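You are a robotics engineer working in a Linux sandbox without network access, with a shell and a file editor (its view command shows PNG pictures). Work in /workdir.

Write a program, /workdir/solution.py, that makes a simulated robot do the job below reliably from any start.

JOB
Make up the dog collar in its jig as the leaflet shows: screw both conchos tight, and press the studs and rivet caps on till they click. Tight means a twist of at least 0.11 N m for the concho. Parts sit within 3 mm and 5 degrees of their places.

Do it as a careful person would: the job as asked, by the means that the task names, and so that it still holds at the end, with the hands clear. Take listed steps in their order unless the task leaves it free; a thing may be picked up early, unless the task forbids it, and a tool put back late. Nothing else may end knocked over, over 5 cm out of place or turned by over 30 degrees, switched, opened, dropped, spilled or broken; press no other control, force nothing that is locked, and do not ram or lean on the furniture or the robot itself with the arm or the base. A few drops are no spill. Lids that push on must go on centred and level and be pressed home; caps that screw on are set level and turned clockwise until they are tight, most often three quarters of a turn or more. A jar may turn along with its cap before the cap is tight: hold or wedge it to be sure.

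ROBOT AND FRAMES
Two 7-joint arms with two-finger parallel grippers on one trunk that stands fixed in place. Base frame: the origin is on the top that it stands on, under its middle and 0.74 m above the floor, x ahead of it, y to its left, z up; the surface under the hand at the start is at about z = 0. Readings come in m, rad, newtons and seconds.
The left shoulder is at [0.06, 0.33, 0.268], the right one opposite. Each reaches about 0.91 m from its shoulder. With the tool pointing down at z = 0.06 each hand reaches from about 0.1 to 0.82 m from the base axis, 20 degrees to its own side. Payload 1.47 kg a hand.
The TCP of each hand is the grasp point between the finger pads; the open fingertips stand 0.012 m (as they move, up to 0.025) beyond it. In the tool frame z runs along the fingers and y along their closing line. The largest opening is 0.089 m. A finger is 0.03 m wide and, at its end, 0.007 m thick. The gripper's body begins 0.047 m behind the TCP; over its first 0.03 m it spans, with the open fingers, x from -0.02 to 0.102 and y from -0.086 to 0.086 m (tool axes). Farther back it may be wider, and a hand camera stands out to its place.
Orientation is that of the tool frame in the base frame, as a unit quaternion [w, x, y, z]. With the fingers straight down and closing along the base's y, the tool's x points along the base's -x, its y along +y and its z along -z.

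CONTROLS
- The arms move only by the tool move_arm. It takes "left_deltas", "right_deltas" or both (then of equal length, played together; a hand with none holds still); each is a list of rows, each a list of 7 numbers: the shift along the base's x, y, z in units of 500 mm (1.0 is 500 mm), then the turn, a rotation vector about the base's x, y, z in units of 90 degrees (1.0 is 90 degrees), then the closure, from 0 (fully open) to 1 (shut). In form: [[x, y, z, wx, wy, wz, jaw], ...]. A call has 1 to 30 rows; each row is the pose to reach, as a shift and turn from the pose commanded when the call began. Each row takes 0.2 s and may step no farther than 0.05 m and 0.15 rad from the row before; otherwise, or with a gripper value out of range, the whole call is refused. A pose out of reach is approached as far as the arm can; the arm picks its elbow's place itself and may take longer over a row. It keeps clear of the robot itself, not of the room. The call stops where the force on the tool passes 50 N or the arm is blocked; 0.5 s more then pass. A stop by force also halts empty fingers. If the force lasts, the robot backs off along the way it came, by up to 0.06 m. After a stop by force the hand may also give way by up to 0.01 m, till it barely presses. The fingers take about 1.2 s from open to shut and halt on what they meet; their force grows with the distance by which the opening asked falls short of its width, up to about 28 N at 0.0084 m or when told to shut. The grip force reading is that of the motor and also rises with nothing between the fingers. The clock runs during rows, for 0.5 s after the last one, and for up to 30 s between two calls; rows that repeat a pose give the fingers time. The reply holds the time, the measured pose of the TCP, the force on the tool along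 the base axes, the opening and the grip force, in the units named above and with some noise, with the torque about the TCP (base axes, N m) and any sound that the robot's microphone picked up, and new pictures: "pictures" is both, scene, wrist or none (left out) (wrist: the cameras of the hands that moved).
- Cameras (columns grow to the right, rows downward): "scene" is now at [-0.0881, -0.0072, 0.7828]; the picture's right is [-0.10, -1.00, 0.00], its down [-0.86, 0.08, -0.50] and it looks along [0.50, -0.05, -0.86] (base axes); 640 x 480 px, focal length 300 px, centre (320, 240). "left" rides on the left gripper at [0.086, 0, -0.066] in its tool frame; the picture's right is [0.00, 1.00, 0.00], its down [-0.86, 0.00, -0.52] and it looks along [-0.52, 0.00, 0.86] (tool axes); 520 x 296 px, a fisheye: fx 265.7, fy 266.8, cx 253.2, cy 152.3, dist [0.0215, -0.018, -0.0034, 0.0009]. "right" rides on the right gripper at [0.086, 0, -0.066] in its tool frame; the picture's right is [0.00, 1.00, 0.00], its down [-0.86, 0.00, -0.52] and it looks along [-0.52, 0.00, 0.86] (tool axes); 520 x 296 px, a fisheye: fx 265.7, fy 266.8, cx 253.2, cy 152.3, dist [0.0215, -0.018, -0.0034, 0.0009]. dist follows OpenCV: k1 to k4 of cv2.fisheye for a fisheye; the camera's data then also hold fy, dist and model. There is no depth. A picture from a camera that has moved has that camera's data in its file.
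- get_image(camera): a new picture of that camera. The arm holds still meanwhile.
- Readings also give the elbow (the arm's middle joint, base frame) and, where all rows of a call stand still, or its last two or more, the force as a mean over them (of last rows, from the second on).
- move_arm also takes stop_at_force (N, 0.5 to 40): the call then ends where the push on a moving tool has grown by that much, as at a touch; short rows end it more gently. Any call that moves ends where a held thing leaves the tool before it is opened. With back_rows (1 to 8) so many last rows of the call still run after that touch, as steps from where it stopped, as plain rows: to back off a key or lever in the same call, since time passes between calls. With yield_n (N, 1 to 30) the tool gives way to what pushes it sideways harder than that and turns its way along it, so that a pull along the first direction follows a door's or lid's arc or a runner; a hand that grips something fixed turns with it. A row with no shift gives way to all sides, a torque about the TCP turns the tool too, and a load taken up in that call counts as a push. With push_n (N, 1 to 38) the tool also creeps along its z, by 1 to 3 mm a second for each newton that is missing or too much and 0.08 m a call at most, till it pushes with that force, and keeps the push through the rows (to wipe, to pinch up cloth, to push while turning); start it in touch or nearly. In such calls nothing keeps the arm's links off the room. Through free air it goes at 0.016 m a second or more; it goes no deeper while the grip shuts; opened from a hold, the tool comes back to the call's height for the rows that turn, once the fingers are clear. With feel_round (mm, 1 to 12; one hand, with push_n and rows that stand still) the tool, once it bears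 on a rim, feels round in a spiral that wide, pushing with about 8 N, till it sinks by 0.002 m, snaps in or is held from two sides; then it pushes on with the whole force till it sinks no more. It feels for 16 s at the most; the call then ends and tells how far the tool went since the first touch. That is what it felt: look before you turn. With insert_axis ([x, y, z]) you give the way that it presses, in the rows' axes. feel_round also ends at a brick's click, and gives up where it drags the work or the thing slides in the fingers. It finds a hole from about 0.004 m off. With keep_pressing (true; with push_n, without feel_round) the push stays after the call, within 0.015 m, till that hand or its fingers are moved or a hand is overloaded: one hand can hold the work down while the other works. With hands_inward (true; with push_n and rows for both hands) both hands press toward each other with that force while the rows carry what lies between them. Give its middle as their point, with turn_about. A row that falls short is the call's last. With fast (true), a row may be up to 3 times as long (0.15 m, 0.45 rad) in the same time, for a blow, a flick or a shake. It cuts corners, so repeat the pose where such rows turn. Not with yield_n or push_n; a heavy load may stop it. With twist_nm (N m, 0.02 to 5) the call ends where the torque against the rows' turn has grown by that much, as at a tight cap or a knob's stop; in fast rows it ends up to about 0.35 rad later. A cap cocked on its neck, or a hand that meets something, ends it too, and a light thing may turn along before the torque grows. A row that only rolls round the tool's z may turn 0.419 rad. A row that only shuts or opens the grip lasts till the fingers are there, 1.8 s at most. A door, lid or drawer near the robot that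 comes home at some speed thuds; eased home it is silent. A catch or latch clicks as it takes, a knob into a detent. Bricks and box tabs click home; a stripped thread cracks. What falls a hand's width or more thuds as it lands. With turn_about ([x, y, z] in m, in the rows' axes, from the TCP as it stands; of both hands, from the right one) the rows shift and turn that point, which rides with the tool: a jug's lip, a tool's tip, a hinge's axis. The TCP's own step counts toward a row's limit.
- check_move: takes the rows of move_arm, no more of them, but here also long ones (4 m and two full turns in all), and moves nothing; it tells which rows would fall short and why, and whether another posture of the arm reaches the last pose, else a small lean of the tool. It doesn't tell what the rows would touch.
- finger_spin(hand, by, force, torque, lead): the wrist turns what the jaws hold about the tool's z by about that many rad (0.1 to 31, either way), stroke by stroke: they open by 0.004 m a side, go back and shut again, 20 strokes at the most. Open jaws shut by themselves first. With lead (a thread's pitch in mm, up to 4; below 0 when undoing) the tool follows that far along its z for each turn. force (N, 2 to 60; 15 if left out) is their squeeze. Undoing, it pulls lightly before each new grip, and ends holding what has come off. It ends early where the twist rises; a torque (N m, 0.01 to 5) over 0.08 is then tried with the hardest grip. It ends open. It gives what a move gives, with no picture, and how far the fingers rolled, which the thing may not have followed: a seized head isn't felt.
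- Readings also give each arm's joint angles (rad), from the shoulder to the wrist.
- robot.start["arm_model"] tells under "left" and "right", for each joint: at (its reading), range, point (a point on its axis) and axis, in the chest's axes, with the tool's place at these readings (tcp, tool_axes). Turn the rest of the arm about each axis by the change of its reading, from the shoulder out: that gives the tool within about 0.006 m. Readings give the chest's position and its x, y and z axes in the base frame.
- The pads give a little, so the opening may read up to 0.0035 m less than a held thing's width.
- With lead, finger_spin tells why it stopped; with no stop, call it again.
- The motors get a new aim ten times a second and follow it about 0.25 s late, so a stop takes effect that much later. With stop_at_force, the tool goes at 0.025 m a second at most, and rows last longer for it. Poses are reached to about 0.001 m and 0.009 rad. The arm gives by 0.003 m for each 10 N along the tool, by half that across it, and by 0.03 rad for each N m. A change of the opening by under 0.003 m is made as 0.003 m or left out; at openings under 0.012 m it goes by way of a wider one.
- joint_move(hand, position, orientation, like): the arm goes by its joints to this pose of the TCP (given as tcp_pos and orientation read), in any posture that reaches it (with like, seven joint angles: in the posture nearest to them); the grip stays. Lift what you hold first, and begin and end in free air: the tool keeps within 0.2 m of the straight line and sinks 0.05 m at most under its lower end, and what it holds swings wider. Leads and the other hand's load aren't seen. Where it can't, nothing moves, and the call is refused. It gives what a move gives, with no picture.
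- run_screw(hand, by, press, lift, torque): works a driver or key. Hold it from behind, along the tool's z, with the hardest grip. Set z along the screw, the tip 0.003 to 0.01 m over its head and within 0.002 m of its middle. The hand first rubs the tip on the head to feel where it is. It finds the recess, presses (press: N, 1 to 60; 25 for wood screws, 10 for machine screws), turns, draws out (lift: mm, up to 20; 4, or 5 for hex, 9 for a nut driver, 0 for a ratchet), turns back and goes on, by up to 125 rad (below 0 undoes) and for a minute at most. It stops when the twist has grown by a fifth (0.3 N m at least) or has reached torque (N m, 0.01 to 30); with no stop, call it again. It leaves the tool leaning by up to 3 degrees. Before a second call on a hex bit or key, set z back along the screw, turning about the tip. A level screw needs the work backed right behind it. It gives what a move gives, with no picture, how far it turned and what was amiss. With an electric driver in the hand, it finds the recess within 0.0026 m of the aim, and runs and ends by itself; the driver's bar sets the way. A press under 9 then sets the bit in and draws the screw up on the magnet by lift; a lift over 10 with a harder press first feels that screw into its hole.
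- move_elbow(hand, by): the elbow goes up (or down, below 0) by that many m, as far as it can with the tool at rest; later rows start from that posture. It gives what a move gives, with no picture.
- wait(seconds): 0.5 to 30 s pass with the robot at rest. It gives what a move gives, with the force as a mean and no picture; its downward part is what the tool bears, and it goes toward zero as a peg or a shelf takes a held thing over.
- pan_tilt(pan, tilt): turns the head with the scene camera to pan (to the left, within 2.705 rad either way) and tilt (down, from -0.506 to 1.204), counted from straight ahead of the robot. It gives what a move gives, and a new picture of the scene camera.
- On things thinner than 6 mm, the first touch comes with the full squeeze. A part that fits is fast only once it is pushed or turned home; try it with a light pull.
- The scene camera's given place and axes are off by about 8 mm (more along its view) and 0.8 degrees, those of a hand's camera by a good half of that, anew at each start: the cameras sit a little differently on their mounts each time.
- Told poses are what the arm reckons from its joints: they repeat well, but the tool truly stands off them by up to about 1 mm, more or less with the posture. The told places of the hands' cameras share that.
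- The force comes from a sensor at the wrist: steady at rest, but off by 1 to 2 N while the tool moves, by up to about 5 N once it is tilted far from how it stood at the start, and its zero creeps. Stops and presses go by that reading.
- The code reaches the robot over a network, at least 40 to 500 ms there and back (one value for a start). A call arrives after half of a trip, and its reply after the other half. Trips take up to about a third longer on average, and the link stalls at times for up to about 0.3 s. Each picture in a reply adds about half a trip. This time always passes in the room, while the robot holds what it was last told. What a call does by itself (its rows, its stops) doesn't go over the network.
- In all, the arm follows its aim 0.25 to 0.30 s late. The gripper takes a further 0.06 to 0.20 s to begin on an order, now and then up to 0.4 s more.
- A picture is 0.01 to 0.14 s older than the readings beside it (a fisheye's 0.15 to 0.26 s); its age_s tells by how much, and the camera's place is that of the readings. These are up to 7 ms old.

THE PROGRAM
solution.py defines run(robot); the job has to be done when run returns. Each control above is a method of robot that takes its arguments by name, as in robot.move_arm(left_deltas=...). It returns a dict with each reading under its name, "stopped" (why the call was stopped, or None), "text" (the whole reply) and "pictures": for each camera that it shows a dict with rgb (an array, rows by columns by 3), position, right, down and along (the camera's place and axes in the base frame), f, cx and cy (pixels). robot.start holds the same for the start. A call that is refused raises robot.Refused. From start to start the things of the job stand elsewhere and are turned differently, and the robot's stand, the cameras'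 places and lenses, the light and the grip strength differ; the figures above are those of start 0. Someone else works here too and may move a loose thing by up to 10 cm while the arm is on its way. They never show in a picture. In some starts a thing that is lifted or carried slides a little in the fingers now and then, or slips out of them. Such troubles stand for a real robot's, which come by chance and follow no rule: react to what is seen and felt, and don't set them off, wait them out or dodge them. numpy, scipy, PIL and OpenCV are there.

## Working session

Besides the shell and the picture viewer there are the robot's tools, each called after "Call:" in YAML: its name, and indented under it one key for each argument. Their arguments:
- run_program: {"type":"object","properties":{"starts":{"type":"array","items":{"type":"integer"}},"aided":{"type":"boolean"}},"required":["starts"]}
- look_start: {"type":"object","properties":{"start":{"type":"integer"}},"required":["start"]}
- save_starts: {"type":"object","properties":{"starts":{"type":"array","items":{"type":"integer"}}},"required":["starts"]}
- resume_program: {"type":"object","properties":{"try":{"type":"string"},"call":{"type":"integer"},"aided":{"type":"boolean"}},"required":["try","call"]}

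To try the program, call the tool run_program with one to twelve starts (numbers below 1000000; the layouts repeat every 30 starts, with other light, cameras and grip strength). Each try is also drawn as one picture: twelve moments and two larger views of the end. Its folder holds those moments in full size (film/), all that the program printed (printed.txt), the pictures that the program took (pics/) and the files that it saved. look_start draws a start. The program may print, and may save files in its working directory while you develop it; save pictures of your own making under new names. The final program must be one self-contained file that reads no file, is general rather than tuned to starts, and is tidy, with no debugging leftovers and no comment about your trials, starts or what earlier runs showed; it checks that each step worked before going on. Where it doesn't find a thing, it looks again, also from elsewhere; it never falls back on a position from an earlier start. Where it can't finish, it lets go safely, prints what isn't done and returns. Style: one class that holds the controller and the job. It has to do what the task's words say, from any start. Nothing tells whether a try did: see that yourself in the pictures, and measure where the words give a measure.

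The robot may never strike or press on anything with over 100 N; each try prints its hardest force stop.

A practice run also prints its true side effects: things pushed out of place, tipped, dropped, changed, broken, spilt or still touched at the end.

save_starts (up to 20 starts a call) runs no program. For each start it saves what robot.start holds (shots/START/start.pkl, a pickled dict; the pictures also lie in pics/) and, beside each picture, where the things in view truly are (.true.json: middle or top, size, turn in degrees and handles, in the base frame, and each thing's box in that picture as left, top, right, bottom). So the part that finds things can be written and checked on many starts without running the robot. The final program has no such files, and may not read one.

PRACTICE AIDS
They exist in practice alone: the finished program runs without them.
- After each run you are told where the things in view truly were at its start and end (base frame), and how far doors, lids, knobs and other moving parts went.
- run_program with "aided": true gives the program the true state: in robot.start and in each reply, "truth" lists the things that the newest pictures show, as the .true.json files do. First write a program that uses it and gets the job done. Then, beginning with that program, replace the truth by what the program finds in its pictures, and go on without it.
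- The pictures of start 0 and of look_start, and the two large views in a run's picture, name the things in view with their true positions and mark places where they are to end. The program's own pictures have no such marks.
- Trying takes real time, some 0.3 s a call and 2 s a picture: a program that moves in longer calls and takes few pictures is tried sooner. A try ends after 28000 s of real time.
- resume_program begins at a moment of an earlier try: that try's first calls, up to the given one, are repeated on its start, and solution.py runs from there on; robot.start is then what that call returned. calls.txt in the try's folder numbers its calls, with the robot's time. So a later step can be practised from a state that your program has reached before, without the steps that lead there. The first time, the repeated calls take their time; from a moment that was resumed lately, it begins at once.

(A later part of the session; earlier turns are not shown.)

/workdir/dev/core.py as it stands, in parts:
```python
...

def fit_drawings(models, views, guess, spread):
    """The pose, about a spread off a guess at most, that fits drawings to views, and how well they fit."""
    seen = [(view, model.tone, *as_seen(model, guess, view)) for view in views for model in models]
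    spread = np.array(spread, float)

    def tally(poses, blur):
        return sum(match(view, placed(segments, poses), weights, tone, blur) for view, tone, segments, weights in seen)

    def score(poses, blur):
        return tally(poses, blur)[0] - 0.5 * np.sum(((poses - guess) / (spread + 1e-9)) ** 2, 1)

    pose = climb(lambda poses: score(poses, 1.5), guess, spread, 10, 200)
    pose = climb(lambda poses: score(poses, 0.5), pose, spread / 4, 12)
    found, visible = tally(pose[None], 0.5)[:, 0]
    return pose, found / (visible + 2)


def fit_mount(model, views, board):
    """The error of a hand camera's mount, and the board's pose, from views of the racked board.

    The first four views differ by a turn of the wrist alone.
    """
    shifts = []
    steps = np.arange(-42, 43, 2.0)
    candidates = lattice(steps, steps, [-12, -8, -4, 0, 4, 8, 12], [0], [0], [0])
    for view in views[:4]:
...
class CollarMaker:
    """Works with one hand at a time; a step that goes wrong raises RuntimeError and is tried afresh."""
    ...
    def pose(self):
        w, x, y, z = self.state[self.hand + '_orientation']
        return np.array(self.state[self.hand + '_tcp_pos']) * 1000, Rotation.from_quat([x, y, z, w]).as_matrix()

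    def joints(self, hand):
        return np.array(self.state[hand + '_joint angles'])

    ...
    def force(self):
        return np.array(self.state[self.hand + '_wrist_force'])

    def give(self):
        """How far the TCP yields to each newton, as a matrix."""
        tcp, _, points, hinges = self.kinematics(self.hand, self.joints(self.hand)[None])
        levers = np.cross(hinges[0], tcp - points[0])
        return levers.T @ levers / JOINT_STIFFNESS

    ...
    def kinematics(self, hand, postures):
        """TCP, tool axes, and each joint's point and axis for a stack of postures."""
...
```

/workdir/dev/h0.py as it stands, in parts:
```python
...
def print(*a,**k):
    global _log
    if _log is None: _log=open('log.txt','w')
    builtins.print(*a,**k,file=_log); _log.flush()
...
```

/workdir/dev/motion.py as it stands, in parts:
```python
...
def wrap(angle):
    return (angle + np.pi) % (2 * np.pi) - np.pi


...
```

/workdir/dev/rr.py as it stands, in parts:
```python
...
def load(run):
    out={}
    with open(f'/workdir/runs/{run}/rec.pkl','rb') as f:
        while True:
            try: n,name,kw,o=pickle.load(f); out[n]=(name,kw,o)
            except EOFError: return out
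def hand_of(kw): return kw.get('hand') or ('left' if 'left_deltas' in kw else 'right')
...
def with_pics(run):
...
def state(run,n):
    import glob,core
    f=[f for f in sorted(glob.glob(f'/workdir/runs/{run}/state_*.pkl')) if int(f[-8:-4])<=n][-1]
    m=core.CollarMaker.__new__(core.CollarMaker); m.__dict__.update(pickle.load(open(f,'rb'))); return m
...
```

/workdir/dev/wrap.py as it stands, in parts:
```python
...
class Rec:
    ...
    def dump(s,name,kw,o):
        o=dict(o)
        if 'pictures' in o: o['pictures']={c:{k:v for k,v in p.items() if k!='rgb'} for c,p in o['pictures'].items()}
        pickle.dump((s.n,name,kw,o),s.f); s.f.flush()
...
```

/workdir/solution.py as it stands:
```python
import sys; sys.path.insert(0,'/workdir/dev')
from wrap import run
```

```bash
cd /workdir; cat dev/rr.py; cat runs/015_start21/log.txt; cat runs/015_start21/printed.txt; head -40 runs/015_start18/log.txt | cut -c1-200; ls -la --time-style=full-iso runs/015_start7 runs/015_start18 | cut -c1-120; free -m
```

```text
"""dev: read records"""
import pickle,sys,numpy as np,cv2
np.set_printoptions(precision=1,suppress=True,linewidth=200)
def load(run):
    out={}
    with open(f'/workdir/runs/{run}/rec.pkl','rb') as f:
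        while True:
            try: n,name,kw,o=pickle.load(f); out[n]=(name,kw,o)
            except EOFError: return out
def hand_of(kw): return kw.get('hand') or ('left' if 'left_deltas' in kw else 'right')
def line(n,name,kw,o):
    h=hand_of(kw)
    if 'refused' in o: return f'{n} {name} REFUSED'
    rows=kw.get(h+'_deltas'); opt={k:v for k,v in kw.items() if k not in(h+'_deltas','hand','position','orientation','like')}
    d=f'{len(rows)}r{np.array(rows[-1][:3])*500}' if rows else ''
    odd=[l[:70] for l in o['text'].split('\n') if not l.startswith(('time','left','right','chest','head','truth','picture'))]
    return f"{n} {o['time']:.1f} {h[0]} {name[:5]} {d} {opt or ''} p{np.array(o[h+'_tcp_pos'])*1000} F{np.array(o[h+'_wrist_force'])} w{o[h+'_width']*1000:.1f} g{o[h+'_gripper_force']} {' | '.join(odd)}".replace('  ',' ').replace('[ ','[')
if __name__=='__main__':
    R=load(sys.argv[1])
    for r in sys.argv[2:]:
        a,b=map(int,r.split('-'))
        for n in range(a,b+1):
            if n in R: print(line(n,*R[n]))
        print()
def with_pics(run):
    import glob,os
    R=load(run); fs=sorted(glob.glob(f'/workdir/runs/{run}/pics/*.png'),key=lambda f:int(os.path.basename(f).split('_')[0]))
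    fs=[f for f in fs if not os.path.basename(f).startswith('000_')]
    ns=[(n,c) for n in sorted(R)[1:] for c in R[n][2].get('pictures',{})]
    fs=fs[len(fs)-len(ns):]
    for (n,c),f in zip(ns,fs):
        assert c in os.path.basename(f); R[n][2]['pictures'][c]['file']=f
    return R
def state(run,n):
    import glob,core
    f=[f for f in sorted(glob.glob(f'/workdir/runs/{run}/state_*.pkl')) if int(f[-8:-4])<=n][-1]
    m=core.CollarMaker.__new__(core.CollarMaker); m.__dict__.update(pickle.load(open(f,'rb'))); return m
def view(R,n,m):
    import core
    o=R[n][2]; (h,p),=o['pictures'].items(); p=dict(p,rgb=cv2.imread(p['file'])[...,::-1])
    v=core.make_view(p) if h=='scene' else core.hand_view(p,np.array(o[h+'_tcp_pos'])*1000,o[h+'_width']*1000,m.mounts[h])
    v.n=n; v.hand=h; v.truth=o.get('truth'); return v
== 0 t=0 cpu=0 survey
    mount q 1.26 [ 280.7 -104.9    0. ] [0.1 0.  0. ]
    mount q 1.29 [ 280.1 -105.1    0. ] [0. 0. 0.]
    fit bright 18 q 1.15 moved [3.4 1.1 0. ] [0.3 0.  0. ]
== 0 t=0 cpu=0 survey
    mount q 1.20 [279.4 -54.8   0. ] [-0.  0.  0.]
    mount q 1.29 [279.7 -55.    0. ] [-0.  0.  0.]
    fit bright 18 q 1.05 moved [-3.7  1.3  0. ] [0.1 0.  0. ]
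 board [279.7 -55.    0. ] [-0.  0.  0.] leaflet [479.8   3.6   0. ] [  0.1   0.  -59. ] mounts [-2.6 -3.4  3.4 -0.2  0.4  0.3] [ 4.4  2.2  5.1 -0.4 -0.3  0.1]
   <stud [ 258.5 -278.8   18.8] tilt 90 az -19 q 0.52 d 0.40>
   <stud [314.6 -45.2  18.8] tilt 90 az 160 q 0.50 d 0.30>
   <concho [ 331.8 -316.8   19.2] tilt 1 az 175 q 0.74 d 0.46>
   <stud [319.2 238.6  19.2] tilt 88 az -19 q 0.51 d 0.50>
   <stud [ 287.4 -270.1   21. ] tilt 0 az 125 q 0.52 d 0.35>
   <concho [ 417.5 -131.8    7.4] tilt 2 az -173 q 0.79 d 0.44>
   <stud [ 412.5 -270.9    8.6] tilt 77 az 145 q 0.50 d 0.56>
   <cap [438.8 155.2   6. ] tilt 0 az 54 q 0.48 d 0.82>
   <cap [ 325.8 -100.9   18. ] tilt 0 az -12 q 0.71 d 0.66>
   <stud [412.1  84.    9. ] tilt 0 az -127 q 0.35 d 0.29>
   <spool [ 178.4 -480.    22.1] tilt 0 az -14 q 1.55 d 0.00>
   <spool [ 249.6 -479.6   22.1] tilt 0 az 52 q 1.32 d 0.00>
   <spool [ 319.7 -479.5   22.1] tilt 0 az -168 q 1.13 d 0.00>
== 42 t=89 cpu=107 lay strap
    fit bright 1 q 1.58 moved [0.2 0.1 0. ] [-0.  0.  0.]
 closed 48 right aim [363.  -55.   44.3] at [362.9 -55.   44.1] x [0.0, 1.0, 0.0] width 32.9 for 33.0
    fit bright 1 q 1.58 moved [ 0.1 -0.2  0. ] [-0.1  0.1  0. ]
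    fit bright red 1 q 0.68 moved [ 0.4  0.2 -0.3] [-0.  0.  0.]
 register 52 [280.1 -54.8  -0. ] [-0.1  0.   0. ] change [ 0.4  0.2 -0. ] [-0.  0.  0.]
 felt 55 True calls 2 aim [210.  -42.6  42.1] at [210.  -42.5  41.8] entered<43.6 grip [-0.2  0.1 18.6]
 let go 56 at [210.  -42.5  41.8] lean 0 strap F [0.1, 0.1, 0.1]
    fit bright 2 q 1.35 moved [-0.2 -0.2 -1.2] [ 0.   0.1 -2.7]
 found 61 strap [209.8 -42.9  19.5] [-0.1  0.1 -2.7] TRUE  [210. -43.  18.] tilt 0 yaw -90.0 err [-0.2  0.1  1.5] seat [210.1 -42.8  20. ]
    fit bright red 2 q 0.90 moved [-0.4 -0.5 -0.2] [0. 0. 0.]
 register 61 [279.7 -55.4  -0. ] [-0.  0.  0.] change [-0.4 -0.5  0. ] [0. 0. 0.]
== 61 t=149 cpu=109 fasten stud on post 2
 examined 67 <stud [ 287.5 -270.1   21.1] tilt 1 az -79 q 0.44 d 0.22> TRUE stud [ 288. -270.   21.] tilt 0 yaw 90.0 err [-0.5 -0.1  0.1]
 closed 75 left aim [ 287.2 -269.7   38.5] at [ 287.  -269.9   38.4] x [-0.56, -0.83, 0.0] width 14.1 for 13.6
 holds [-0.3  0.  17.3] [0.0, 0.0, -1.0] direct True margin 9.0
    fit bright 1 q 1.00 moved [0.1 0.6 0.2] [0.1 0.  0. ]
 register 78 [279.8 -54.7   0. ] [0.1 0.  0. ] change [0.1 0.6 0. ] [0.1 0.  0. ]
 felt 80 True calls 2 aim [209.5  91.   46.8] at [209.5  90.3  47.5] entered<49.9 grip [-0.1  0.  17.3]
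 let go 81 at [209.5  90.3  47.5] lean 0 <stud [209.5  90.4  33.3] tilt 0 az 71 q 0.44 d 0.22> F [-0.1, 0.0, 0.3]
 pressed 94 False covered True  [0.  1.2 6.5] [1.1 1.  8.4] [ 0.4 -0.3  9.9] [ 1.  -1.7 12.5] [ 1.1 -1.4 14.2] [ 1.4 -2.6 18.5] [ 3.3 -4.5 21.1] [ 2.5 -4.5 24.9] [ 0.7 -1.8 14.9]
!! SETBACK 94 fasten the stud on post 2 is not fast
runs/015_start18:
total 2568
drwxr-xr-x  4 agent agent    4096 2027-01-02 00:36:53.512961362 +0000 .
drwxr-xr-x 38 agent agent    4096 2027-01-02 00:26:47.872935817 +0000 ..
-rw-r--r--  1 agent agent    3861 1970-01-01 00:00:00.000000000 +0000 calls.txt
-rw-r--r--  1 agent agent   76972 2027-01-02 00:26:48.733309984 +0000 core_used.txt
drwxr-xr-x  2 agent agent    4096 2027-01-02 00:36:53.488961361 +0000 film
-rw-r--r--  1 agent agent 1403477 1970-01-01 00:00:00.000000000 +0000 film.png
-rw-r--r--  1 agent agent    5409 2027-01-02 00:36:35.819453560 +0000 log.txt
drwxr-xr-x  2 agent agent    4096 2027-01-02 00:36:00.735221786 +0000 pics
-rw-r--r--  1 agent agent     195 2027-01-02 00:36:35.819453560 +0000 printed.txt
-rw-r--r--  1 agent agent  828187 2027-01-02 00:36:35.819453560 +0000 rec.pkl
-rw-r--r--  1 agent agent      67 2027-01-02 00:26:47.881492895 +0000 solution.py
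-rw-r--r--  1 agent agent   33679 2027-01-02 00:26:48.739177008 +0000 state_0000.pkl
-rw-r--r--  1 agent agent   37261 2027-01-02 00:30:41.075209238 +0000 state_0042.pkl
-rw-r--r--  1 agent agent   37260 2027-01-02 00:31:35.496947949 +0000 state_0061.pkl
-rw-r--r--  1 agent agent   36881 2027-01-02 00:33:00.364951528 +0000 state_0094.pkl
-rw-r--r--  1 agent agent   36881 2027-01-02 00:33:22.821640698 +0000 state_0106.pkl
-rw-r--r--  1 agent agent   36722 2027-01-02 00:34:42.621136225 +0000 state_0137.pkl
-rw-r--r--  1 agent agent   36722 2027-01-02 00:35:29.555901065 +0000 state_0156.pkl

runs/015_start7:
total 1628
drwxr-xr-x  4 agent agent    4096 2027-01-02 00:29:46.964943371 +0000 .
drwxr-xr-x 38 agent agent    4096 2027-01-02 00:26:47.872935817 +0000 ..
-rw-r--r--  1 agent agent     826 1970-01-01 00:00:00.000000000 +0000 calls.txt
-rw-r--r--  1 agent agent   76972 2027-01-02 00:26:48.260817456 +0000 core_used.txt
drwxr-xr-x  2 agent agent    4096 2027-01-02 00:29:46.660943358 +0000 film
-rw-r--r--  1 agent agent 1328895 1970-01-01 00:00:00.000000000 +0000 film.png
-rw-r--r--  1 agent agent     195 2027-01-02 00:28:28.564940064 +0000 log.txt
drwxr-xr-x  2 agent agent    4096 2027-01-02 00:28:20.900555207 +0000 pics
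-rw-r--r--  1 agent agent       0 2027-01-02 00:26:47.788332638 +0000 printed.txt
-rw-r--r--  1 agent agent  192160 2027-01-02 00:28:20.904939741 +0000 rec.pkl
-rw-r--r--  1 agent agent      67 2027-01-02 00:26:47.320736774 +0000 solution.py
-rw-r--r--  1 agent agent   33679 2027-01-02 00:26:48.268935834 +0000 state_0000.pkl
               total        used        free      shared  buff/cache   available
Mem:            3984         283        3775          13          99        3701
Swap:              0           0           0
```

```bash
cd /workdir; grep -h "pressed\|SETBACK" runs/015_start18/log.txt runs/015_start19/log.txt | cut -c1-330; dev/py rr.py 015_start18 82-106 | cut -c1-200; ls -la --time-style=full-iso runs/012_start*/solution.py runs/012_start*/film.png | cut -c30-130
```

```text
 pressed 94 False covered True  [0.  1.2 6.5] [1.1 1.  8.4] [ 0.4 -0.3  9.9] [ 1.  -1.7 12.5] [ 1.1 -1.4 14.2] [ 1.4 -2.6 18.5] [ 3.3 -4.5 21.1] [ 2.5 -4.5 24.9] [ 0.7 -1.8 14.9]
!! SETBACK 94 fasten the stud on post 2 is not fast
 pressed 106 True covered True  [-1.3 -0.3  5.3]
 pressed 137 True covered True  [0.6 0.2 6.2] [0.1 0.  7.9] [ 0.1 -0.1 11.6] [ 0.7 -1.  14.2] [ 0.9 -2.4  5. ]
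 pressed 184 True covered True  [-0.4 -0.3  5.6] [ 0.1 -0.7  8.1] [ 0.  -0.3 12.3] [ 0.4 -1.5 14.1] [ 0.  -1.7  5.5]
 pressed 91 True covered True  [-0.5  0.2  5.8] [0.1 0.4 8.3] [ 0.6  0.  12.6] [ 0.2  0.8 16.3] [ 0.1  1.1 20.4] [ 0.6  1.2 24.6] [ 0.6  3.9 27.1] [ 0.2  1.2 11.9]
 pressed 135 True covered True  [ 0.4 -1.4  5.7]
 pressed 185 False covered True  [0.3 0.1 4.3] [-0.1  0.2  6. ] [ 0.  -0.2 10.6] [ 0.3  0.8 10.4] [ 2.   2.8 14.6] [ 2.4  3.1 18.1] [ 3.3  4.1 21.3] [ 4.   3.8 23.1] [ 2.1  2.2 12.7]
!! SETBACK 185 fasten the stud on post 10 is not fast
 pressed 204 False covered True  [ 0.3 -0.5  5.1] [-0.1  0.1  6.5] [1.  0.4 9.8] [ 0.7  0.8 11. ] [ 1.9  2.1 14.1] [ 3.   3.8 17.8] [ 3.7  4.6 21.2] [ 3.8  5.1 22.8] [ 2.   2.5 12.6]
!! SETBACK 204 fasten the stud on post 10 is not fast
 pressed 216 True covered True  [-2.  -0.1  5.3]
82 196.1 l move_ 2r[0.1 -0.2 31.3] p[209.3 90.9 78.9] F[0. 0.1 0.1] w22.8 g0.1 
83 198.3 l move_ 7r[-3.5 0. -7. ] p[206.1 90.2 71.8] F[-0.1 0.2 0.4] w0.0 g22.6 
84 200.4 l move_ 7r[-0.1  0.2 -12. ] {'stop_at_force': 4} p[206.5 90.4 63.4] F[0. 0.2 0.1] w0.0 g22.6 stopped in row 7 (left hand): the force on the tool changed by as much
85 201.9 l move_ 4r[-0.6 1.1 0. ] {'push_n': 6} p[206.4 90.1 63.2] F[0. 1.2 6.5] w0.0 g22.6 
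86 203.3 l move_ 3r[-0.6 1.1 -1. ] p[206.  90.3 63.1] F[1.1 1. 8.4] w0.0 g22.9 
87 204.8 l move_ 4r[-0.7 1.5 -1.3] p[206.  90.9 63.1] F[0.4 -0.3 9.9] w0.0 g22.3 
88 206.3 l move_ 4r[-1.1 1.9 -1.7] p[205.7 91.8 62.8] F[1. -1.7 12.5] w0.0 g22.9 
89 207.9 l move_ 4r[-1.2 1.9 -1.8] p[204.8 92.9 62.4] F[1.1 -1.4 14.2] w0.0 g22.5 
90 209.6 l move_ 5r[-1.5 2.5 -2.4] p[204.6 93.5 62.3] F[1.4 -2.6 18.5] w0.0 g22.4 
91 211.3 l move_ 5r[-1.5 2.3 -2.3] p[204.  94.2 62.3] F[3.3 -4.5 21.1] w0.0 g23.0 
92 212.9 l move_ 4r[-0.7 1.2 -1.3] p[204.2 94.2 62.2] F[2.5 -4.5 24.9] w0.0 g22.5 
93 214.0 l move_ 2r[3.5 -5.8 6.2] p[204.5 93.8 62.4] F[0.7 -1.8 14.9] w0.0 g22.9 
94 215.2 l move_ 2r[0.  0. 36.1] p[201.4 98.4 91.1] F[-0.2 0.2 0.1] w0.0 g22.8 
95 216.5 l joint  p[259.4 91.5 93.2] F[-0.2 0.4 0.2] w0.0 g22.3 
96 218.8 l move_ 2r[0. 0. 0.] {'pictures': 'wrist'} p[259.5 91.8 92.9] F[-0.1 0.1 0.1] w88.7 g0.0 
97 220.9 l joint  p[178.4 74.2 93.1] F[-0.1 0.3 0.2] w88.7 g0.2 
98 222.0 l move_ 2r[0. 0. 0.] {'pictures': 'wrist'} p[179.1 74.  93.3] F[0.1 0.2 0.1] w88.7 g0.1 
99 224.6 l joint  p[209.2 91.4 84.4] F[-0.3 0.4 -0.1] w88.7 g0.0 
100 227.1 l move_ 5r[0. 0. 0.] p[209.2 91.6 85.3] F[-0.1 0.2 0.1] w34.4 g0.0 
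101 228.1 l move_ 1r[0.  0. -6.5] p[209.5 91.3 78.5] F[-0.1 0.1 0.2] w34.4 g0.0 
102 230.2 l move_ 7r[-3.5 0. -7. ] p[205.9 91.9 71.4] F[-0.1 0.3 0.2] w0.0 g19.8 
103 232.3 l move_ 7r[0.1 -0.3 -12. ] {'stop_at_force': 4} p[206.5 91.4 63.4] F[-0.1 0.3 1. ] w0.0 g19.3 stopped in row 7 (left hand): the force on the tool changed by as much
104 233.8 l move_ 4r[-0.6 1.  0. ] {'push_n': 6} p[206.2 91.7 62.1] F[-1.3 -0.3 5.3] w0.0 g20.0 heard: snap
105 234.8 l move_ 1r[0.4 -0.9 1.8] p[206.1 91.7 62.2] F[0.1 -0.1 1. ] w0.0 g19.8 
106 235.9 l move_ 2r[0.  0. 29.6] p[205.8 91.7 92. ] F[0.4 0. 0. ] w0.0 g19.6 

459 1970-01-01 00:00:00.000000000 +0000 runs/012_start30/film.png
 70 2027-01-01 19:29:13.725776576 +0000 runs/012_start30/solution.py
929 1970-01-01 00:00:00.000000000 +0000 runs/012_start32/film.png
 70 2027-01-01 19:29:35.661576336 +0000 runs/012_start32/solution.py
698 1970-01-01 00:00:00.000000000 +0000 runs/012_start33/film.png
 70 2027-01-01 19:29:23.658610871 +0000 runs/012_start33/solution.py
478 1970-01-01 00:00:00.000000000 +0000 runs/012_start34/film.png
 70 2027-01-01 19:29:36.820689605 +0000 runs/012_start34/solution.py
566 1970-01-01 00:00:00.000000000 +0000 runs/012_start37/film.png
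 70 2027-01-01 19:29:37.281777505 +0000 runs/012_start37/solution.py
638 1970-01-01 00:00:00.000000000 +0000 runs/012_start40/film.png
 70 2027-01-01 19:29:13.305606026 +0000 runs/012_start40/solution.py
841 1970-01-01 00:00:00.000000000 +0000 runs/012_start42/film.png
 70 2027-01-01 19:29:13.682119105 +0000 runs/012_start42/solution.py
659 1970-01-01 00:00:00.000000000 +0000 runs/012_start46/film.png
 70 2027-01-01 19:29:24.273972961 +0000 runs/012_start46/solution.py
656 1970-01-01 00:00:00.000000000 +0000 runs/012_start47/film.png
 70 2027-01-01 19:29:14.038447360 +0000 runs/012_start47/solution.py
004 1970-01-01 00:00:00.000000000 +0000 runs/012_start51/film.png
 70 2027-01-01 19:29:25.157954423 +0000 runs/012_start51/solution.py
048 1970-01-01 00:00:00.000000000 +0000 runs/012_start57/film.png
 70 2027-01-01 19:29:25.274561127 +0000 runs/012_start57/solution.py
051 1970-01-01 00:00:00.000000000 +0000 runs/012_start58/film.png
 70 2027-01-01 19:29:37.664415459 +0000 runs/012_start58/solution.py
```

```bash
cd /workdir; cat > dev/comp.py <<'E'
from rr import *
import core,re
from core import *
rows=[]
for run in ('015_start18','015_start19'):
    R=load(run); m=core.CollarMaker.__new__(core.CollarMaker); m.arms=R[0][2]['arm_model']; m.chest=np.array(R[0][2]['chest position'])*1000
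    for l in open(f'/workdir/runs/{run}/log.txt'):
        if not l.startswith(' pressed'): continue
        n=int(l.split()[1]); h=hand_of(R[n][1]); m.hand=h; m.state=R[n][2]
        aim,A=m.pose(); print(run,n,h,m.joints(h).round(2).tolist())
        while 'push_n' not in R[n][1]:
            aim=aim-np.array(R[n][1][h+'_deltas'][-1][:3])*500; n-=1; m.state=R[n][2]
            p,a=m.pose(); F=m.force(); T=np.array(m.state[h+'_torque'])
            r=Rotation.from_matrix(a@A.T).as_rotvec()
            print('  ',n,'F',F,'T',T*1000,'d',p-aim,'rot',np.degrees(r),'model',m.give()@F)
            tcp,_,pts,hg=m.kinematics(h,m.joints(h)[None])
            rows.append((np.c_[np.cross(hg[0],tcp-pts[0]),hg[0]],np.r_[F,T*1000],np.r_[p-aim,r],len(R[n][1][h+'_deltas'])))
pickle.dump(rows,open('comp.pkl','wb'))
E
dev/py comp.py
```

```text
015_start18 94 left [1.04, -0.46, -0.02, 2.92, -0.01, 0.68, -0.55]
   93 F [ 0.7 -1.8 14.9] T [-100. -120.  -10.] d [ 3.1 -4.6  7.4] rot [-0.8 -0.6  0. ] model [ 1.9 -3.1  2.8]
   92 F [ 2.5 -4.5 24.9] T [-170. -180.  -30.] d [  6.3 -10.   13.3] rot [-1.5 -1.1  0. ] model [ 3.5 -5.8  5.2]
   91 F [ 3.3 -4.5 21.1] T [-160. -160.  -20.] d [ 5.4 -8.7 12.1] rot [-1.5 -1.   0. ] model [ 3.2 -5.2  4.6]
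   90 F [ 1.4 -2.6 18.5] T [-110. -120.  -10.] d [ 4.6 -7.1  9.8] rot [-1.1 -0.7  0. ] model [ 2.5 -4.1  3.7]
   89 F [ 1.1 -1.4 14.2] T [-70. -80. -10.] d [ 3.2 -5.2  7.5] rot [-0.7 -0.6  0.1] model [ 1.8 -3.   2.7]
   88 F [ 1.  -1.7 12.5] T [-60. -80.   0.] d [ 3.  -4.4  6.1] rot [-0.8 -0.5  0. ] model [ 1.7 -2.7  2.5]
   87 F [ 0.4 -0.3  9.9] T [-40. -40.   0.] d [ 2.2 -3.4  4.7] rot [-0.5 -0.3  0.1] model [ 1.2 -1.9  1.7]
   86 F [1.1 1.  8.4] T [-30. -60.   0.] d [ 1.4 -2.5  3.4] rot [-0.3 -0.2  0.1] model [ 1.  -1.3  1.3]
   85 F [0.  1.2 6.5] T [-40. -70. -10.] d [ 1.2 -1.6  2.5] rot [-0.2 -0.2  0.1] model [ 0.6 -0.8  0.9]
015_start18 106 left [1.02, -0.42, 0.0, 2.88, 0.01, 0.68, -0.56]
   105 F [ 0.1 -0.1  1. ] T [-10.   0.  10.] d [ 0.3  0.  -0.2] rot [ 0.2  0.  -0. ] model [ 0.1 -0.2  0.2]
   104 F [-1.3 -0.3  5.3] T [-30.  40.  10.] d [ 0.8 -0.9  1.5] rot [-0.1 -0.1  0. ] model [ 0.4 -0.9  0.8]
015_start18 137 left [1.25, 0.36, 0.04, 2.0, -0.02, 0.79, -0.27]
   136 F [ 0.9 -2.4  5. ] T [-130.  -50.  -10.] d [ 0.5 -2.4  4.5] rot [-0.6 -0.2  0.1] model [ 0.7 -1.8  2.5]
   135 F [ 0.7 -1.  14.2] T [-90. -90.   0.] d [ 1.7 -6.  10.7] rot [-1.  -0.5  0.1] model [ 1.3 -3.7  5.4]
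   134 F [ 0.1 -0.1 11.6] T [-50. -50. -10.] d [ 0.8 -4.   8. ] rot [-0.6 -0.3  0. ] model [ 0.9 -2.8  4.2]
   133 F [0.1 0.  7.9] T [-20. -30. -10.] d [ 0.3 -2.5  5.3] rot [-0.4 -0.2  0.1] model [ 0.6 -1.9  2.9]
   132 F [0.6 0.2 6.2] T [  0. -30.   0.] d [ 0.3 -1.7  3.7] rot [-0.2 -0.2  0.1] model [ 0.8 -1.4  2.2]
015_start18 184 left [1.25, 0.45, 0.06, 1.86, -0.04, 0.84, -0.24]
   183 F [ 0.  -1.7  5.5] T [-40.  10. -10.] d [ 0.6 -2.2  4.5] rot [-0.2 -0.   0. ] model [ 0.2 -1.8  2.6]
   182 F [ 0.4 -1.5 14.1] T [-50. -40. -10.] d [ 1.3 -5.4 11.5] rot [-0.8 -0.3 -0. ] model [ 1.1 -3.9  6. ]
   181 F [ 0.  -0.3 12.3] T [-20. -30.   0.] d [ 0.9 -3.8  9.4] rot [-0.5 -0.2 -0. ] model [ 0.8 -3.1  4.9]
   180 F [ 0.1 -0.7  8.1] T [-20. -30.   0.] d [ 0.5 -2.3  6.8] rot [-0.3 -0.2 -0. ] model [ 0.5 -2.2  3.4]
   179 F [-0.4 -0.3  5.6] T [-20.   0.  10.] d [ 0.4 -1.3  4.7] rot [-0.2 -0.   0. ] model [ 0.1 -1.5  2.3]
015_start19 91 right [1.24, 0.39, 0.05, 1.95, -0.02, 0.8, -0.27]
   90 F [ 0.2  1.2 11.9] T [ 90.  50. -20.] d [1.1 5.6 9.9] rot [ 0.8 -0.2 -0. ] model [0.9 3.3 4.8]
   89 F [ 0.6  3.9 27.1] T [190.  80. -10.] d [ 2.9 12.2 22.2] rot [ 1.9 -0.5 -0. ] model [ 2.   7.8 11.3]
   88 F [ 0.6  1.2 24.6] T [110.  90. -10.] d [ 2.1  9.2 18.4] rot [ 1.5 -0.4 -0. ] model [2.1 6.4 9.6]
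   87 F [ 0.1  1.1 20.4] T [ 70.  70. -10.] d [ 1.7  7.9 15.2] rot [ 1.2 -0.2 -0. ] model [1.5 5.3 8. ]
   86 F [ 0.2  0.8 16.3] T [ 60.  40. -10.] d [ 1.3  6.4 12.2] rot [ 1.1 -0.2 -0. ] model [1.3 4.2 6.4]
   85 F [ 0.6  0.  12.6] T [ 50.  40. -10.] d [1.  4.7 9.1] rot [ 0.6 -0.2 -0. ] model [1.2 3.  4.8]
   84 F [0.1 0.4 8.3] T [ 70.  10. -10.] d [0.7 3.1 6.6] rot [ 0.4 -0.1 -0. ] model [0.6 2.1 3.2]
   83 F [-0.5  0.2  5.8] T [50. 10.  0.] d [0.4 2.2 4.4] rot [ 0.2 -0.1 -0. ] model [0.1 1.5 2.2]
015_start19 135 right [1.0, -0.35, 0.03, 2.83, 0.02, 0.66, -0.56]
   134 F [-0.7  1.1  2.7] T [80. 40. 20.] d [0.5 0.3 0.4] rot [ 0.2 -0.2 -0. ] model [0.3 0.7 0.6]
   133 F [ 0.4 -1.4  5.7] T [30. 10. 20.] d [0.9 1.1 2.2] rot [ 0.  -0.2 -0. ] model [0.6 0.7 0.8]
015_start19 185 right [0.96, -0.51, 0.01, 2.95, 0.01, 0.7, -0.61]
   184 F [ 2.1  2.2 12.7] T [150.  40.  30.] d [2.9 5.  7.2] rot [ 0.8 -0.5  0. ] model [2.  2.9 2.6]
   183 F [ 4.   3.8 23.1] T [190. -40.  20.] d [ 6.1  9.1 13.2] rot [ 1.5 -0.9  0. ] model [3.7 5.2 4.8]
   182 F [ 3.3  4.1 21.3] T [200.   0.  20.] d [ 5.4  8.3 11.8] rot [ 1.5 -0.8  0. ] model [3.4 4.9 4.5]
   181 F [ 2.4  3.1 18.1] T [180. -10.  30.] d [4.3 7.3 9.6] rot [ 1.1 -0.6  0. ] model [2.8 4.  3.7]
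   180 F [ 2.   2.8 14.6] T [140.  10.  20.] d [3.2 5.4 7.7] rot [ 1.  -0.5  0. ] model [2.3 3.3 3. ]
   179 F [ 0.3  0.8 10.4] T [120.  50.  10.] d [1.8 3.6 5.5] rot [ 0.6 -0.3  0. ] model [1.3 2.  1.8]
   178 F [ 0.  -0.2 10.6] T [80. 30. 20.] d [2.  3.2 4.5] rot [ 0.5 -0.2  0. ] model [1.2 1.7 1.6]
   177 F [-0.1  0.2  6. ] T [90. 20. 10.] d [1.2 1.6 3.1] rot [ 0.4 -0.1  0. ] model [0.7 1.  1. ]
   176 F [0.3 0.1 4.3] T [90. 20. 10.] d [0.5 0.9 2.2] rot [ 0.2 -0.1  0. ] model [0.6 0.8 0.7]
015_start19 204 right [0.96, -0.51, 0.0, 2.95, 0.01, 0.7, -0.61]
   203 F [ 2.   2.5 12.6] T [150.   0.  10.] d [3.4 5.5 6.6] rot [ 0.7 -0.4 -0.2] model [2.1 2.9 2.7]
   202 F [ 3.8  5.1 22.8] T [230. -30.   0.] d [ 6.5 10.2 12.7] rot [ 1.5 -0.8 -0.2] model [3.8 5.4 5. ]
   201 F [ 3.7  4.6 21.2] T [230.   0.   0.] d [ 6.4  8.9 11.4] rot [ 1.3 -0.6 -0.2] model [3.6 5.  4.6]
   200 F [ 3.   3.8 17.8] T [210.   0.   0.] d [5.  7.8 9.5] rot [ 1.1 -0.6 -0.2] model [3.  4.2 3.8]
   199 F [ 1.9  2.1 14.1] T [160.  10.  20.] d [3.6 6.3 7.7] rot [ 0.7 -0.4 -0.2] model [2.2 3.1 2.8]
   198 F [ 0.7  0.8 11. ] T [120.  60.  30.] d [2.6 4.3 5.7] rot [ 0.5 -0.2 -0. ] model [1.5 2.1 2. ]
   197 F [1.  0.4 9.8] T [110.  40.  20.] d [2.4 3.6 4.4] rot [ 0.3 -0.2 -0. ] model [1.3 1.8 1.7]
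   196 F [-0.1  0.1  6.5] T [90. 10. 30.] d [1.8 2.6 3. ] rot [ 0.2 -0.  -0. ] model [0.8 1.1 1. ]
   195 F [ 0.3 -0.5  5.1] T [80. 30. 30.] d [1.1 2.1 2.1] rot [-0.1  0.1  0. ] model [0.6 0.8 0.8]
015_start19 216 right [0.96, -0.47, 0.01, 2.92, 0.0, 0.69, -0.61]
   215 F [-0.1 -0.3  0.8] T [40. 30. 10.] d [0.4 0.2 0.7] rot [-0.1  0.1 -0. ] model [0.  0.1 0.1]
   214 F [-2.  -0.1  5.3] T [ 40. 100.  10.] d [0.8 0.9 2.3] rot [0.  0.2 0. ] model [0.3 0.7 0.6]
```

```bash
cd /workdir; cat > dev/comp2.py <<'E'
import pickle,numpy as np
from scipy.optimize import nnls
np.set_printoptions(precision=2,suppress=True,linewidth=200)
rows=pickle.load(open('comp.pkl','rb'))
rows=[r for r in rows if r[3]>=3]
for usetq in (1,0):
  A=[];b=[]
  for J,W,d,_ in rows:
    W=W*np.r_[1,1,1,usetq,usetq,usetq]
    tau=J@W; s=np.r_[1,1,1,60,60,60]
    A.append((J*tau[:,None]).T*s[:,None]); b.append(d*s)
  A=np.vstack(A); b=np.concatenate(b)
  for name,G in (('each',np.eye(7)),('one',np.ones((7,1))),('2groups',np.array([[1,0]]*4+[[0,1]]*3)),('3groups',np.array([[1,0,0]]*2+[[0,1,0]]*2+[[0,0,1]]*3))):
    c,_=nnls(A@G*1e-6,b); r=(A@G@c*1e-6-b).reshape(-1,6); print(name,'compl 1e-6',c,'rms',np.sqrt((r**2).mean(0)))
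  # plus cartesian z term
  Az=np.concatenate([np.r_[0,0,W[2],0,0,0] for _,W,_,_ in rows]); Ax=np.concatenate([np.r_[W[0],W[1],0,0,0,0] for _,W,_,_ in rows])
  for G in (np.ones((7,1)),np.eye(7)):
    M=np.c_[A@G*1e-6,Az,Ax]; c,_=nnls(M,b); r=(M@c-b).reshape(-1,6); print('plus cart',c,np.sqrt((r**2).mean(0)))
E
dev/py comp2.py; grep -n "give\|stiff" -i /workdir/dev/*.py | grep -v "^/workdir/dev/core" | head
```

```text
each compl 1e-6 [ 0.    1.68  1.52  1.78 15.56  0.    0.  ] rms [0.61 1.03 1.6  0.31 0.16 0.07]
one compl 1e-6 [1.63] rms [0.71 1.12 1.69 0.35 0.21 0.06]
2groups compl 1e-6 [1.74 0.  ] rms [0.63 1.   1.62 0.31 0.18 0.06]
3groups compl 1e-6 [1.68 1.78 0.  ] rms [0.65 1.03 1.6  0.31 0.18 0.06]
plus cart [1.22 0.23 0.31] [0.46 0.58 0.43 0.18 0.13 0.06]
plus cart [ 0.    1.    1.14  1.42 12.45  1.84  0.    0.23  0.1 ] [0.38 0.5  0.36 0.16 0.12 0.07]
each compl 1e-6 [0.   1.68 2.13 1.83 0.   0.   0.  ] rms [0.62 1.05 1.62 0.31 0.18 0.06]
one compl 1e-6 [1.65] rms [0.71 1.12 1.72 0.35 0.21 0.06]
2groups compl 1e-6 [1.76 0.  ] rms [0.63 1.02 1.66 0.31 0.18 0.06]
3groups compl 1e-6 [1.67 1.83 0.  ] rms [0.66 1.05 1.62 0.31 0.18 0.06]
plus cart [1.23 0.23 0.34] [0.48 0.6  0.46 0.19 0.13 0.06]
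plus cart [0.   0.98 1.55 1.48 0.   1.75 0.   0.23 0.11] [0.39 0.52 0.36 0.16 0.13 0.06]
/workdir/dev/comp.py:15:            print('  ',n,'F',F,'T',T*1000,'d',p-aim,'rot',np.degrees(r),'model',m.give()@F)
/workdir/dev/motion.py:132:            pull, stiffness = beyond.copy(), (beyond != 0) + 1e-4
/workdir/dev/motion.py:135:                stiffness[:, 2] += 2e-3
/workdir/dev/motion.py:136:            change = np.linalg.solve(jacobian @ jacobian.transpose(0, 2, 1) + stiffness[:, None] * np.eye(7),
```

```bash
cd /workdir; cat dev/patch.py; cat > dev/replay.py <<'E'
"""dev: replay a record's replies through the present code: replay.py RUN from to"""
from rr import *
import core,wrap,time,resource,cProfile,pstats,os
class Refused(Exception): pass
class Fake:
    Refused=Refused
    def __init__(s,R,n,last): s.R=R; s.n=n; s.last=last; s.start=s.out(n); s.truth=[]; s.forces=[]
    def out(s,n):
        o=dict(s.R[n][2])
        if 'refused' in o: raise Refused(o['refused'])
        if n and o.get('pictures'): o['pictures']={c:dict(p,rgb=cv2.imread(p['file'])[...,::-1]) for c,p in o['pictures'].items()}
        if o.get('truth') and o.get('pictures'): s.truth=o['truth']
        return o
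    def __getattr__(s,name):
        def call(**kw):
            s.n+=1
            if s.n>s.last or s.n not in s.R: raise SystemExit
            if s.R[s.n][0]!=name: print('DIVERGED',s.n,name,s.R[s.n][0]); raise SystemExit
            return s.out(s.n)
        return call
def replay(run,a,b):
    R=with_pics(run); os.makedirs('/tmp/rp',exist_ok=True); os.chdir('/tmp/rp')
    wrap.LOG[0]=sys.stdout; wrap.CFG.clear(); wrap.spy('fit_drawings'); wrap.spy('fit_mount')
    r=Fake(R,a,b)
    if a:
        m=wrap.Dev.__new__(wrap.Dev); m.__dict__.update(pickle.load(open(f'/workdir/runs/{run}/state_{a:04d}.pkl','rb'))); m.robot=r; m.state=r.start; m.resumed=True; m.faults=(RuntimeError,Refused)
    else: m=wrap.Dev(r)
    try: m.run()
    except SystemExit: pass
    return m
if __name__=='__main__':
    p=cProfile.Profile(); p.enable()
    replay(sys.argv[1],int(sys.argv[2]),int(sys.argv[3]))
    p.disable()
    if len(sys.argv)>4: pstats.Stats(p).sort_stats('cumtime').print_stats(int(sys.argv[4]))
    print('cpu',time.process_time(),'MB',resource.getrusage(0).ru_maxrss/1024)
E
dev/py replay.py 015_start7 0 42 32 | cut -c1-150
```

```text
class F:
    def __init__(s,p): s.p=p; s.s=open(p).read()
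    def rep(s,a,b,n=1):
        assert s.s.count(a)==n,(s.s.count(a),a); s.s=s.s.replace(a,b)
    def span(s,a,b,new):
        i=s.s.index(a); j=s.s.index(b,i) if b else len(s.s); s.s=s.s[:i]+new+s.s[j:]
    def save(s): open(s.p,'w').write(s.s)
A=F('/workdir/dev/core_a.py'); B=F('/workdir/dev/core_b.py')
def done():
    A.save(); B.save(); open('/workdir/dev/core.py','w').write(A.s+B.s)
== 0 t=0 cpu=0 survey
    mount q 1.23 [ 279.6 -104.4    0. ] [0. 0. 0.]
    mount q 1.29 [ 280.2 -104.9    0. ] [-0.1  0.   0. ]
    fit bright 18 q 0.98 moved [-3.2 -2.3  0. ] [-0.5  0.   0. ]
 board [ 280.2 -104.9    0. ] [-0.1  0.   0. ] leaflet [510.1 -11.1   0. ] [  1.1   0.  -59. ] mounts [ 0.3  3.  -4.9 -0.1  0.1  0.5] [-3.7  1.8  1.7 
   <stud [ 379.7 -334.    18.8] tilt 90 az -157 q 0.43 d 0.39>
   <stud [ 436.5 -158.4    7.1] tilt 88 az 40 q 0.48 d 0.51>
   <stud [ 247.6 -452.3    6.8] tilt 90 az -178 q 0.33 d 0.12>
   <stud [428.6 -69.    6.8] tilt 90 az 159 q 0.52 d 0.51>
   <stud [276.9 242.3   6.8] tilt 90 az 165 q 0.29 d 0.93>
   <concho [ 351.  -391.9   19.3] tilt 1 az -169 q 0.70 d 0.46>
   <cap [405.  152.7   6. ] tilt 0 az 79 q 0.28 d 0.80>
   <concho [422.8  42.7   7.4] tilt 2 az -119 q 0.76 d 0.52>
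   <cap [ 459.2 -212.6    6. ] tilt 0 az -8 q 0.55 d 0.82>
   <stud [ 336.7 -452.6    9.1] tilt 1 az 152 q 0.29 d 0.83>
   <spool [ 178.6 -530.5   22.1] tilt 0 az -27 q 1.58 d 0.00>
   <spool [ 249.5 -530.4   22. ] tilt 0 az -117 q 1.36 d 0.00>
   <spool [ 319.8 -530.5   22.2] tilt 0 az 153 q 1.15 d 0.00>
== 42 t=86 cpu=78 lay strap
         58295392 function calls (58295229 primitive calls) in 77.564 seconds

   Ordered by: cumulative time
   List reduced from 518 to 32 due to restriction <32>

   ncalls  tottime  percall  cumtime  percall filename:lineno(function)
        1    0.000    0.000   77.564   77.564 /workdir/dev/replay.py:21(replay)
        1    0.000    0.000   77.554   77.554 /workdir/dev/core.py:1429(run)
        1    0.000    0.000   77.554   77.554 /workdir/dev/core.py:1420(work)
        2    0.000    0.000   77.554   38.777 /workdir/dev/wrap.py:46(persist)
        2    0.000    0.000   77.554   38.777 /workdir/dev/core.py:1400(persist)
        2    0.000    0.000   77.554   38.777 /workdir/dev/wrap.py:49(st)
        1    0.013    0.013   77.120   77.120 /workdir/dev/wrap.py:61(survey)
        1    0.001    0.001   77.105   77.105 /workdir/dev/core.py:901(survey)
        1    0.051    0.051   60.859   60.859 /workdir/dev/core.py:949(take_stock)
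       57    0.024    0.000   59.545    1.045 /workdir/dev/core.py:512(fit_part)
     2520    0.178    0.000   58.548    0.023 /workdir/dev/core.py:500(part_match)
     2463    0.086    0.000   57.949    0.024 /workdir/dev/core.py:522(score)
      342    0.149    0.000   54.974    0.161 /workdir/dev/core.py:421(climb)
    12318    6.584    0.001   40.872    0.003 /workdir/dev/core.py:269(contour)
     1883    0.005    0.000   38.547    0.020 /workdir/dev/core.py:533(<lambda>)
    66247    0.759    0.000   30.990    0.000 /workdir/dev/core.py:210(circle)
    66308    3.228    0.000   28.671    0.000 /workdir/dev/core.py:201(polyline)
    25943    1.796    0.000   26.351    0.001 /workdir/dev/core.py:391(match)
       85    0.002    0.000   15.304    0.180 /workdir/dev/core.py:417(scan)
    27583   10.582    0.000   12.177    0.000 /workdir/dev/core.py:337(project)
        3    0.000    0.000   11.130    3.710 /workdir/dev/wrap.py:85(g)
        2    0.000    0.000   10.039    5.019 /workdir/dev/core.py:461(fit_mount)
      124    0.000    0.000    8.640    0.070 /workdir/dev/core.py:529(<lambda>)
      399    0.001    0.000    8.573    0.021 /workdir/dev/core.py:536(<lambda>)
  2354500    7.950    0.000    7.950    0.000 {method 'reduce' of 'numpy.ufunc' objects}
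  1094630    1.941    0.000    6.847    0.000 /workdir/dev/core.py:84(apart)
    25943    2.142    0.000    6.384    0.000 /workdir/dev/core.py:371(edges)
       92    2.023    0.022    6.035    0.066 /workdir/dev/core.py:484(tally)
    26811    0.026    0.000    3.989    0.000 {method 'sum' of 'numpy.ndarray' objects}


cpu 78.276320937 MB 1378.93359375
```

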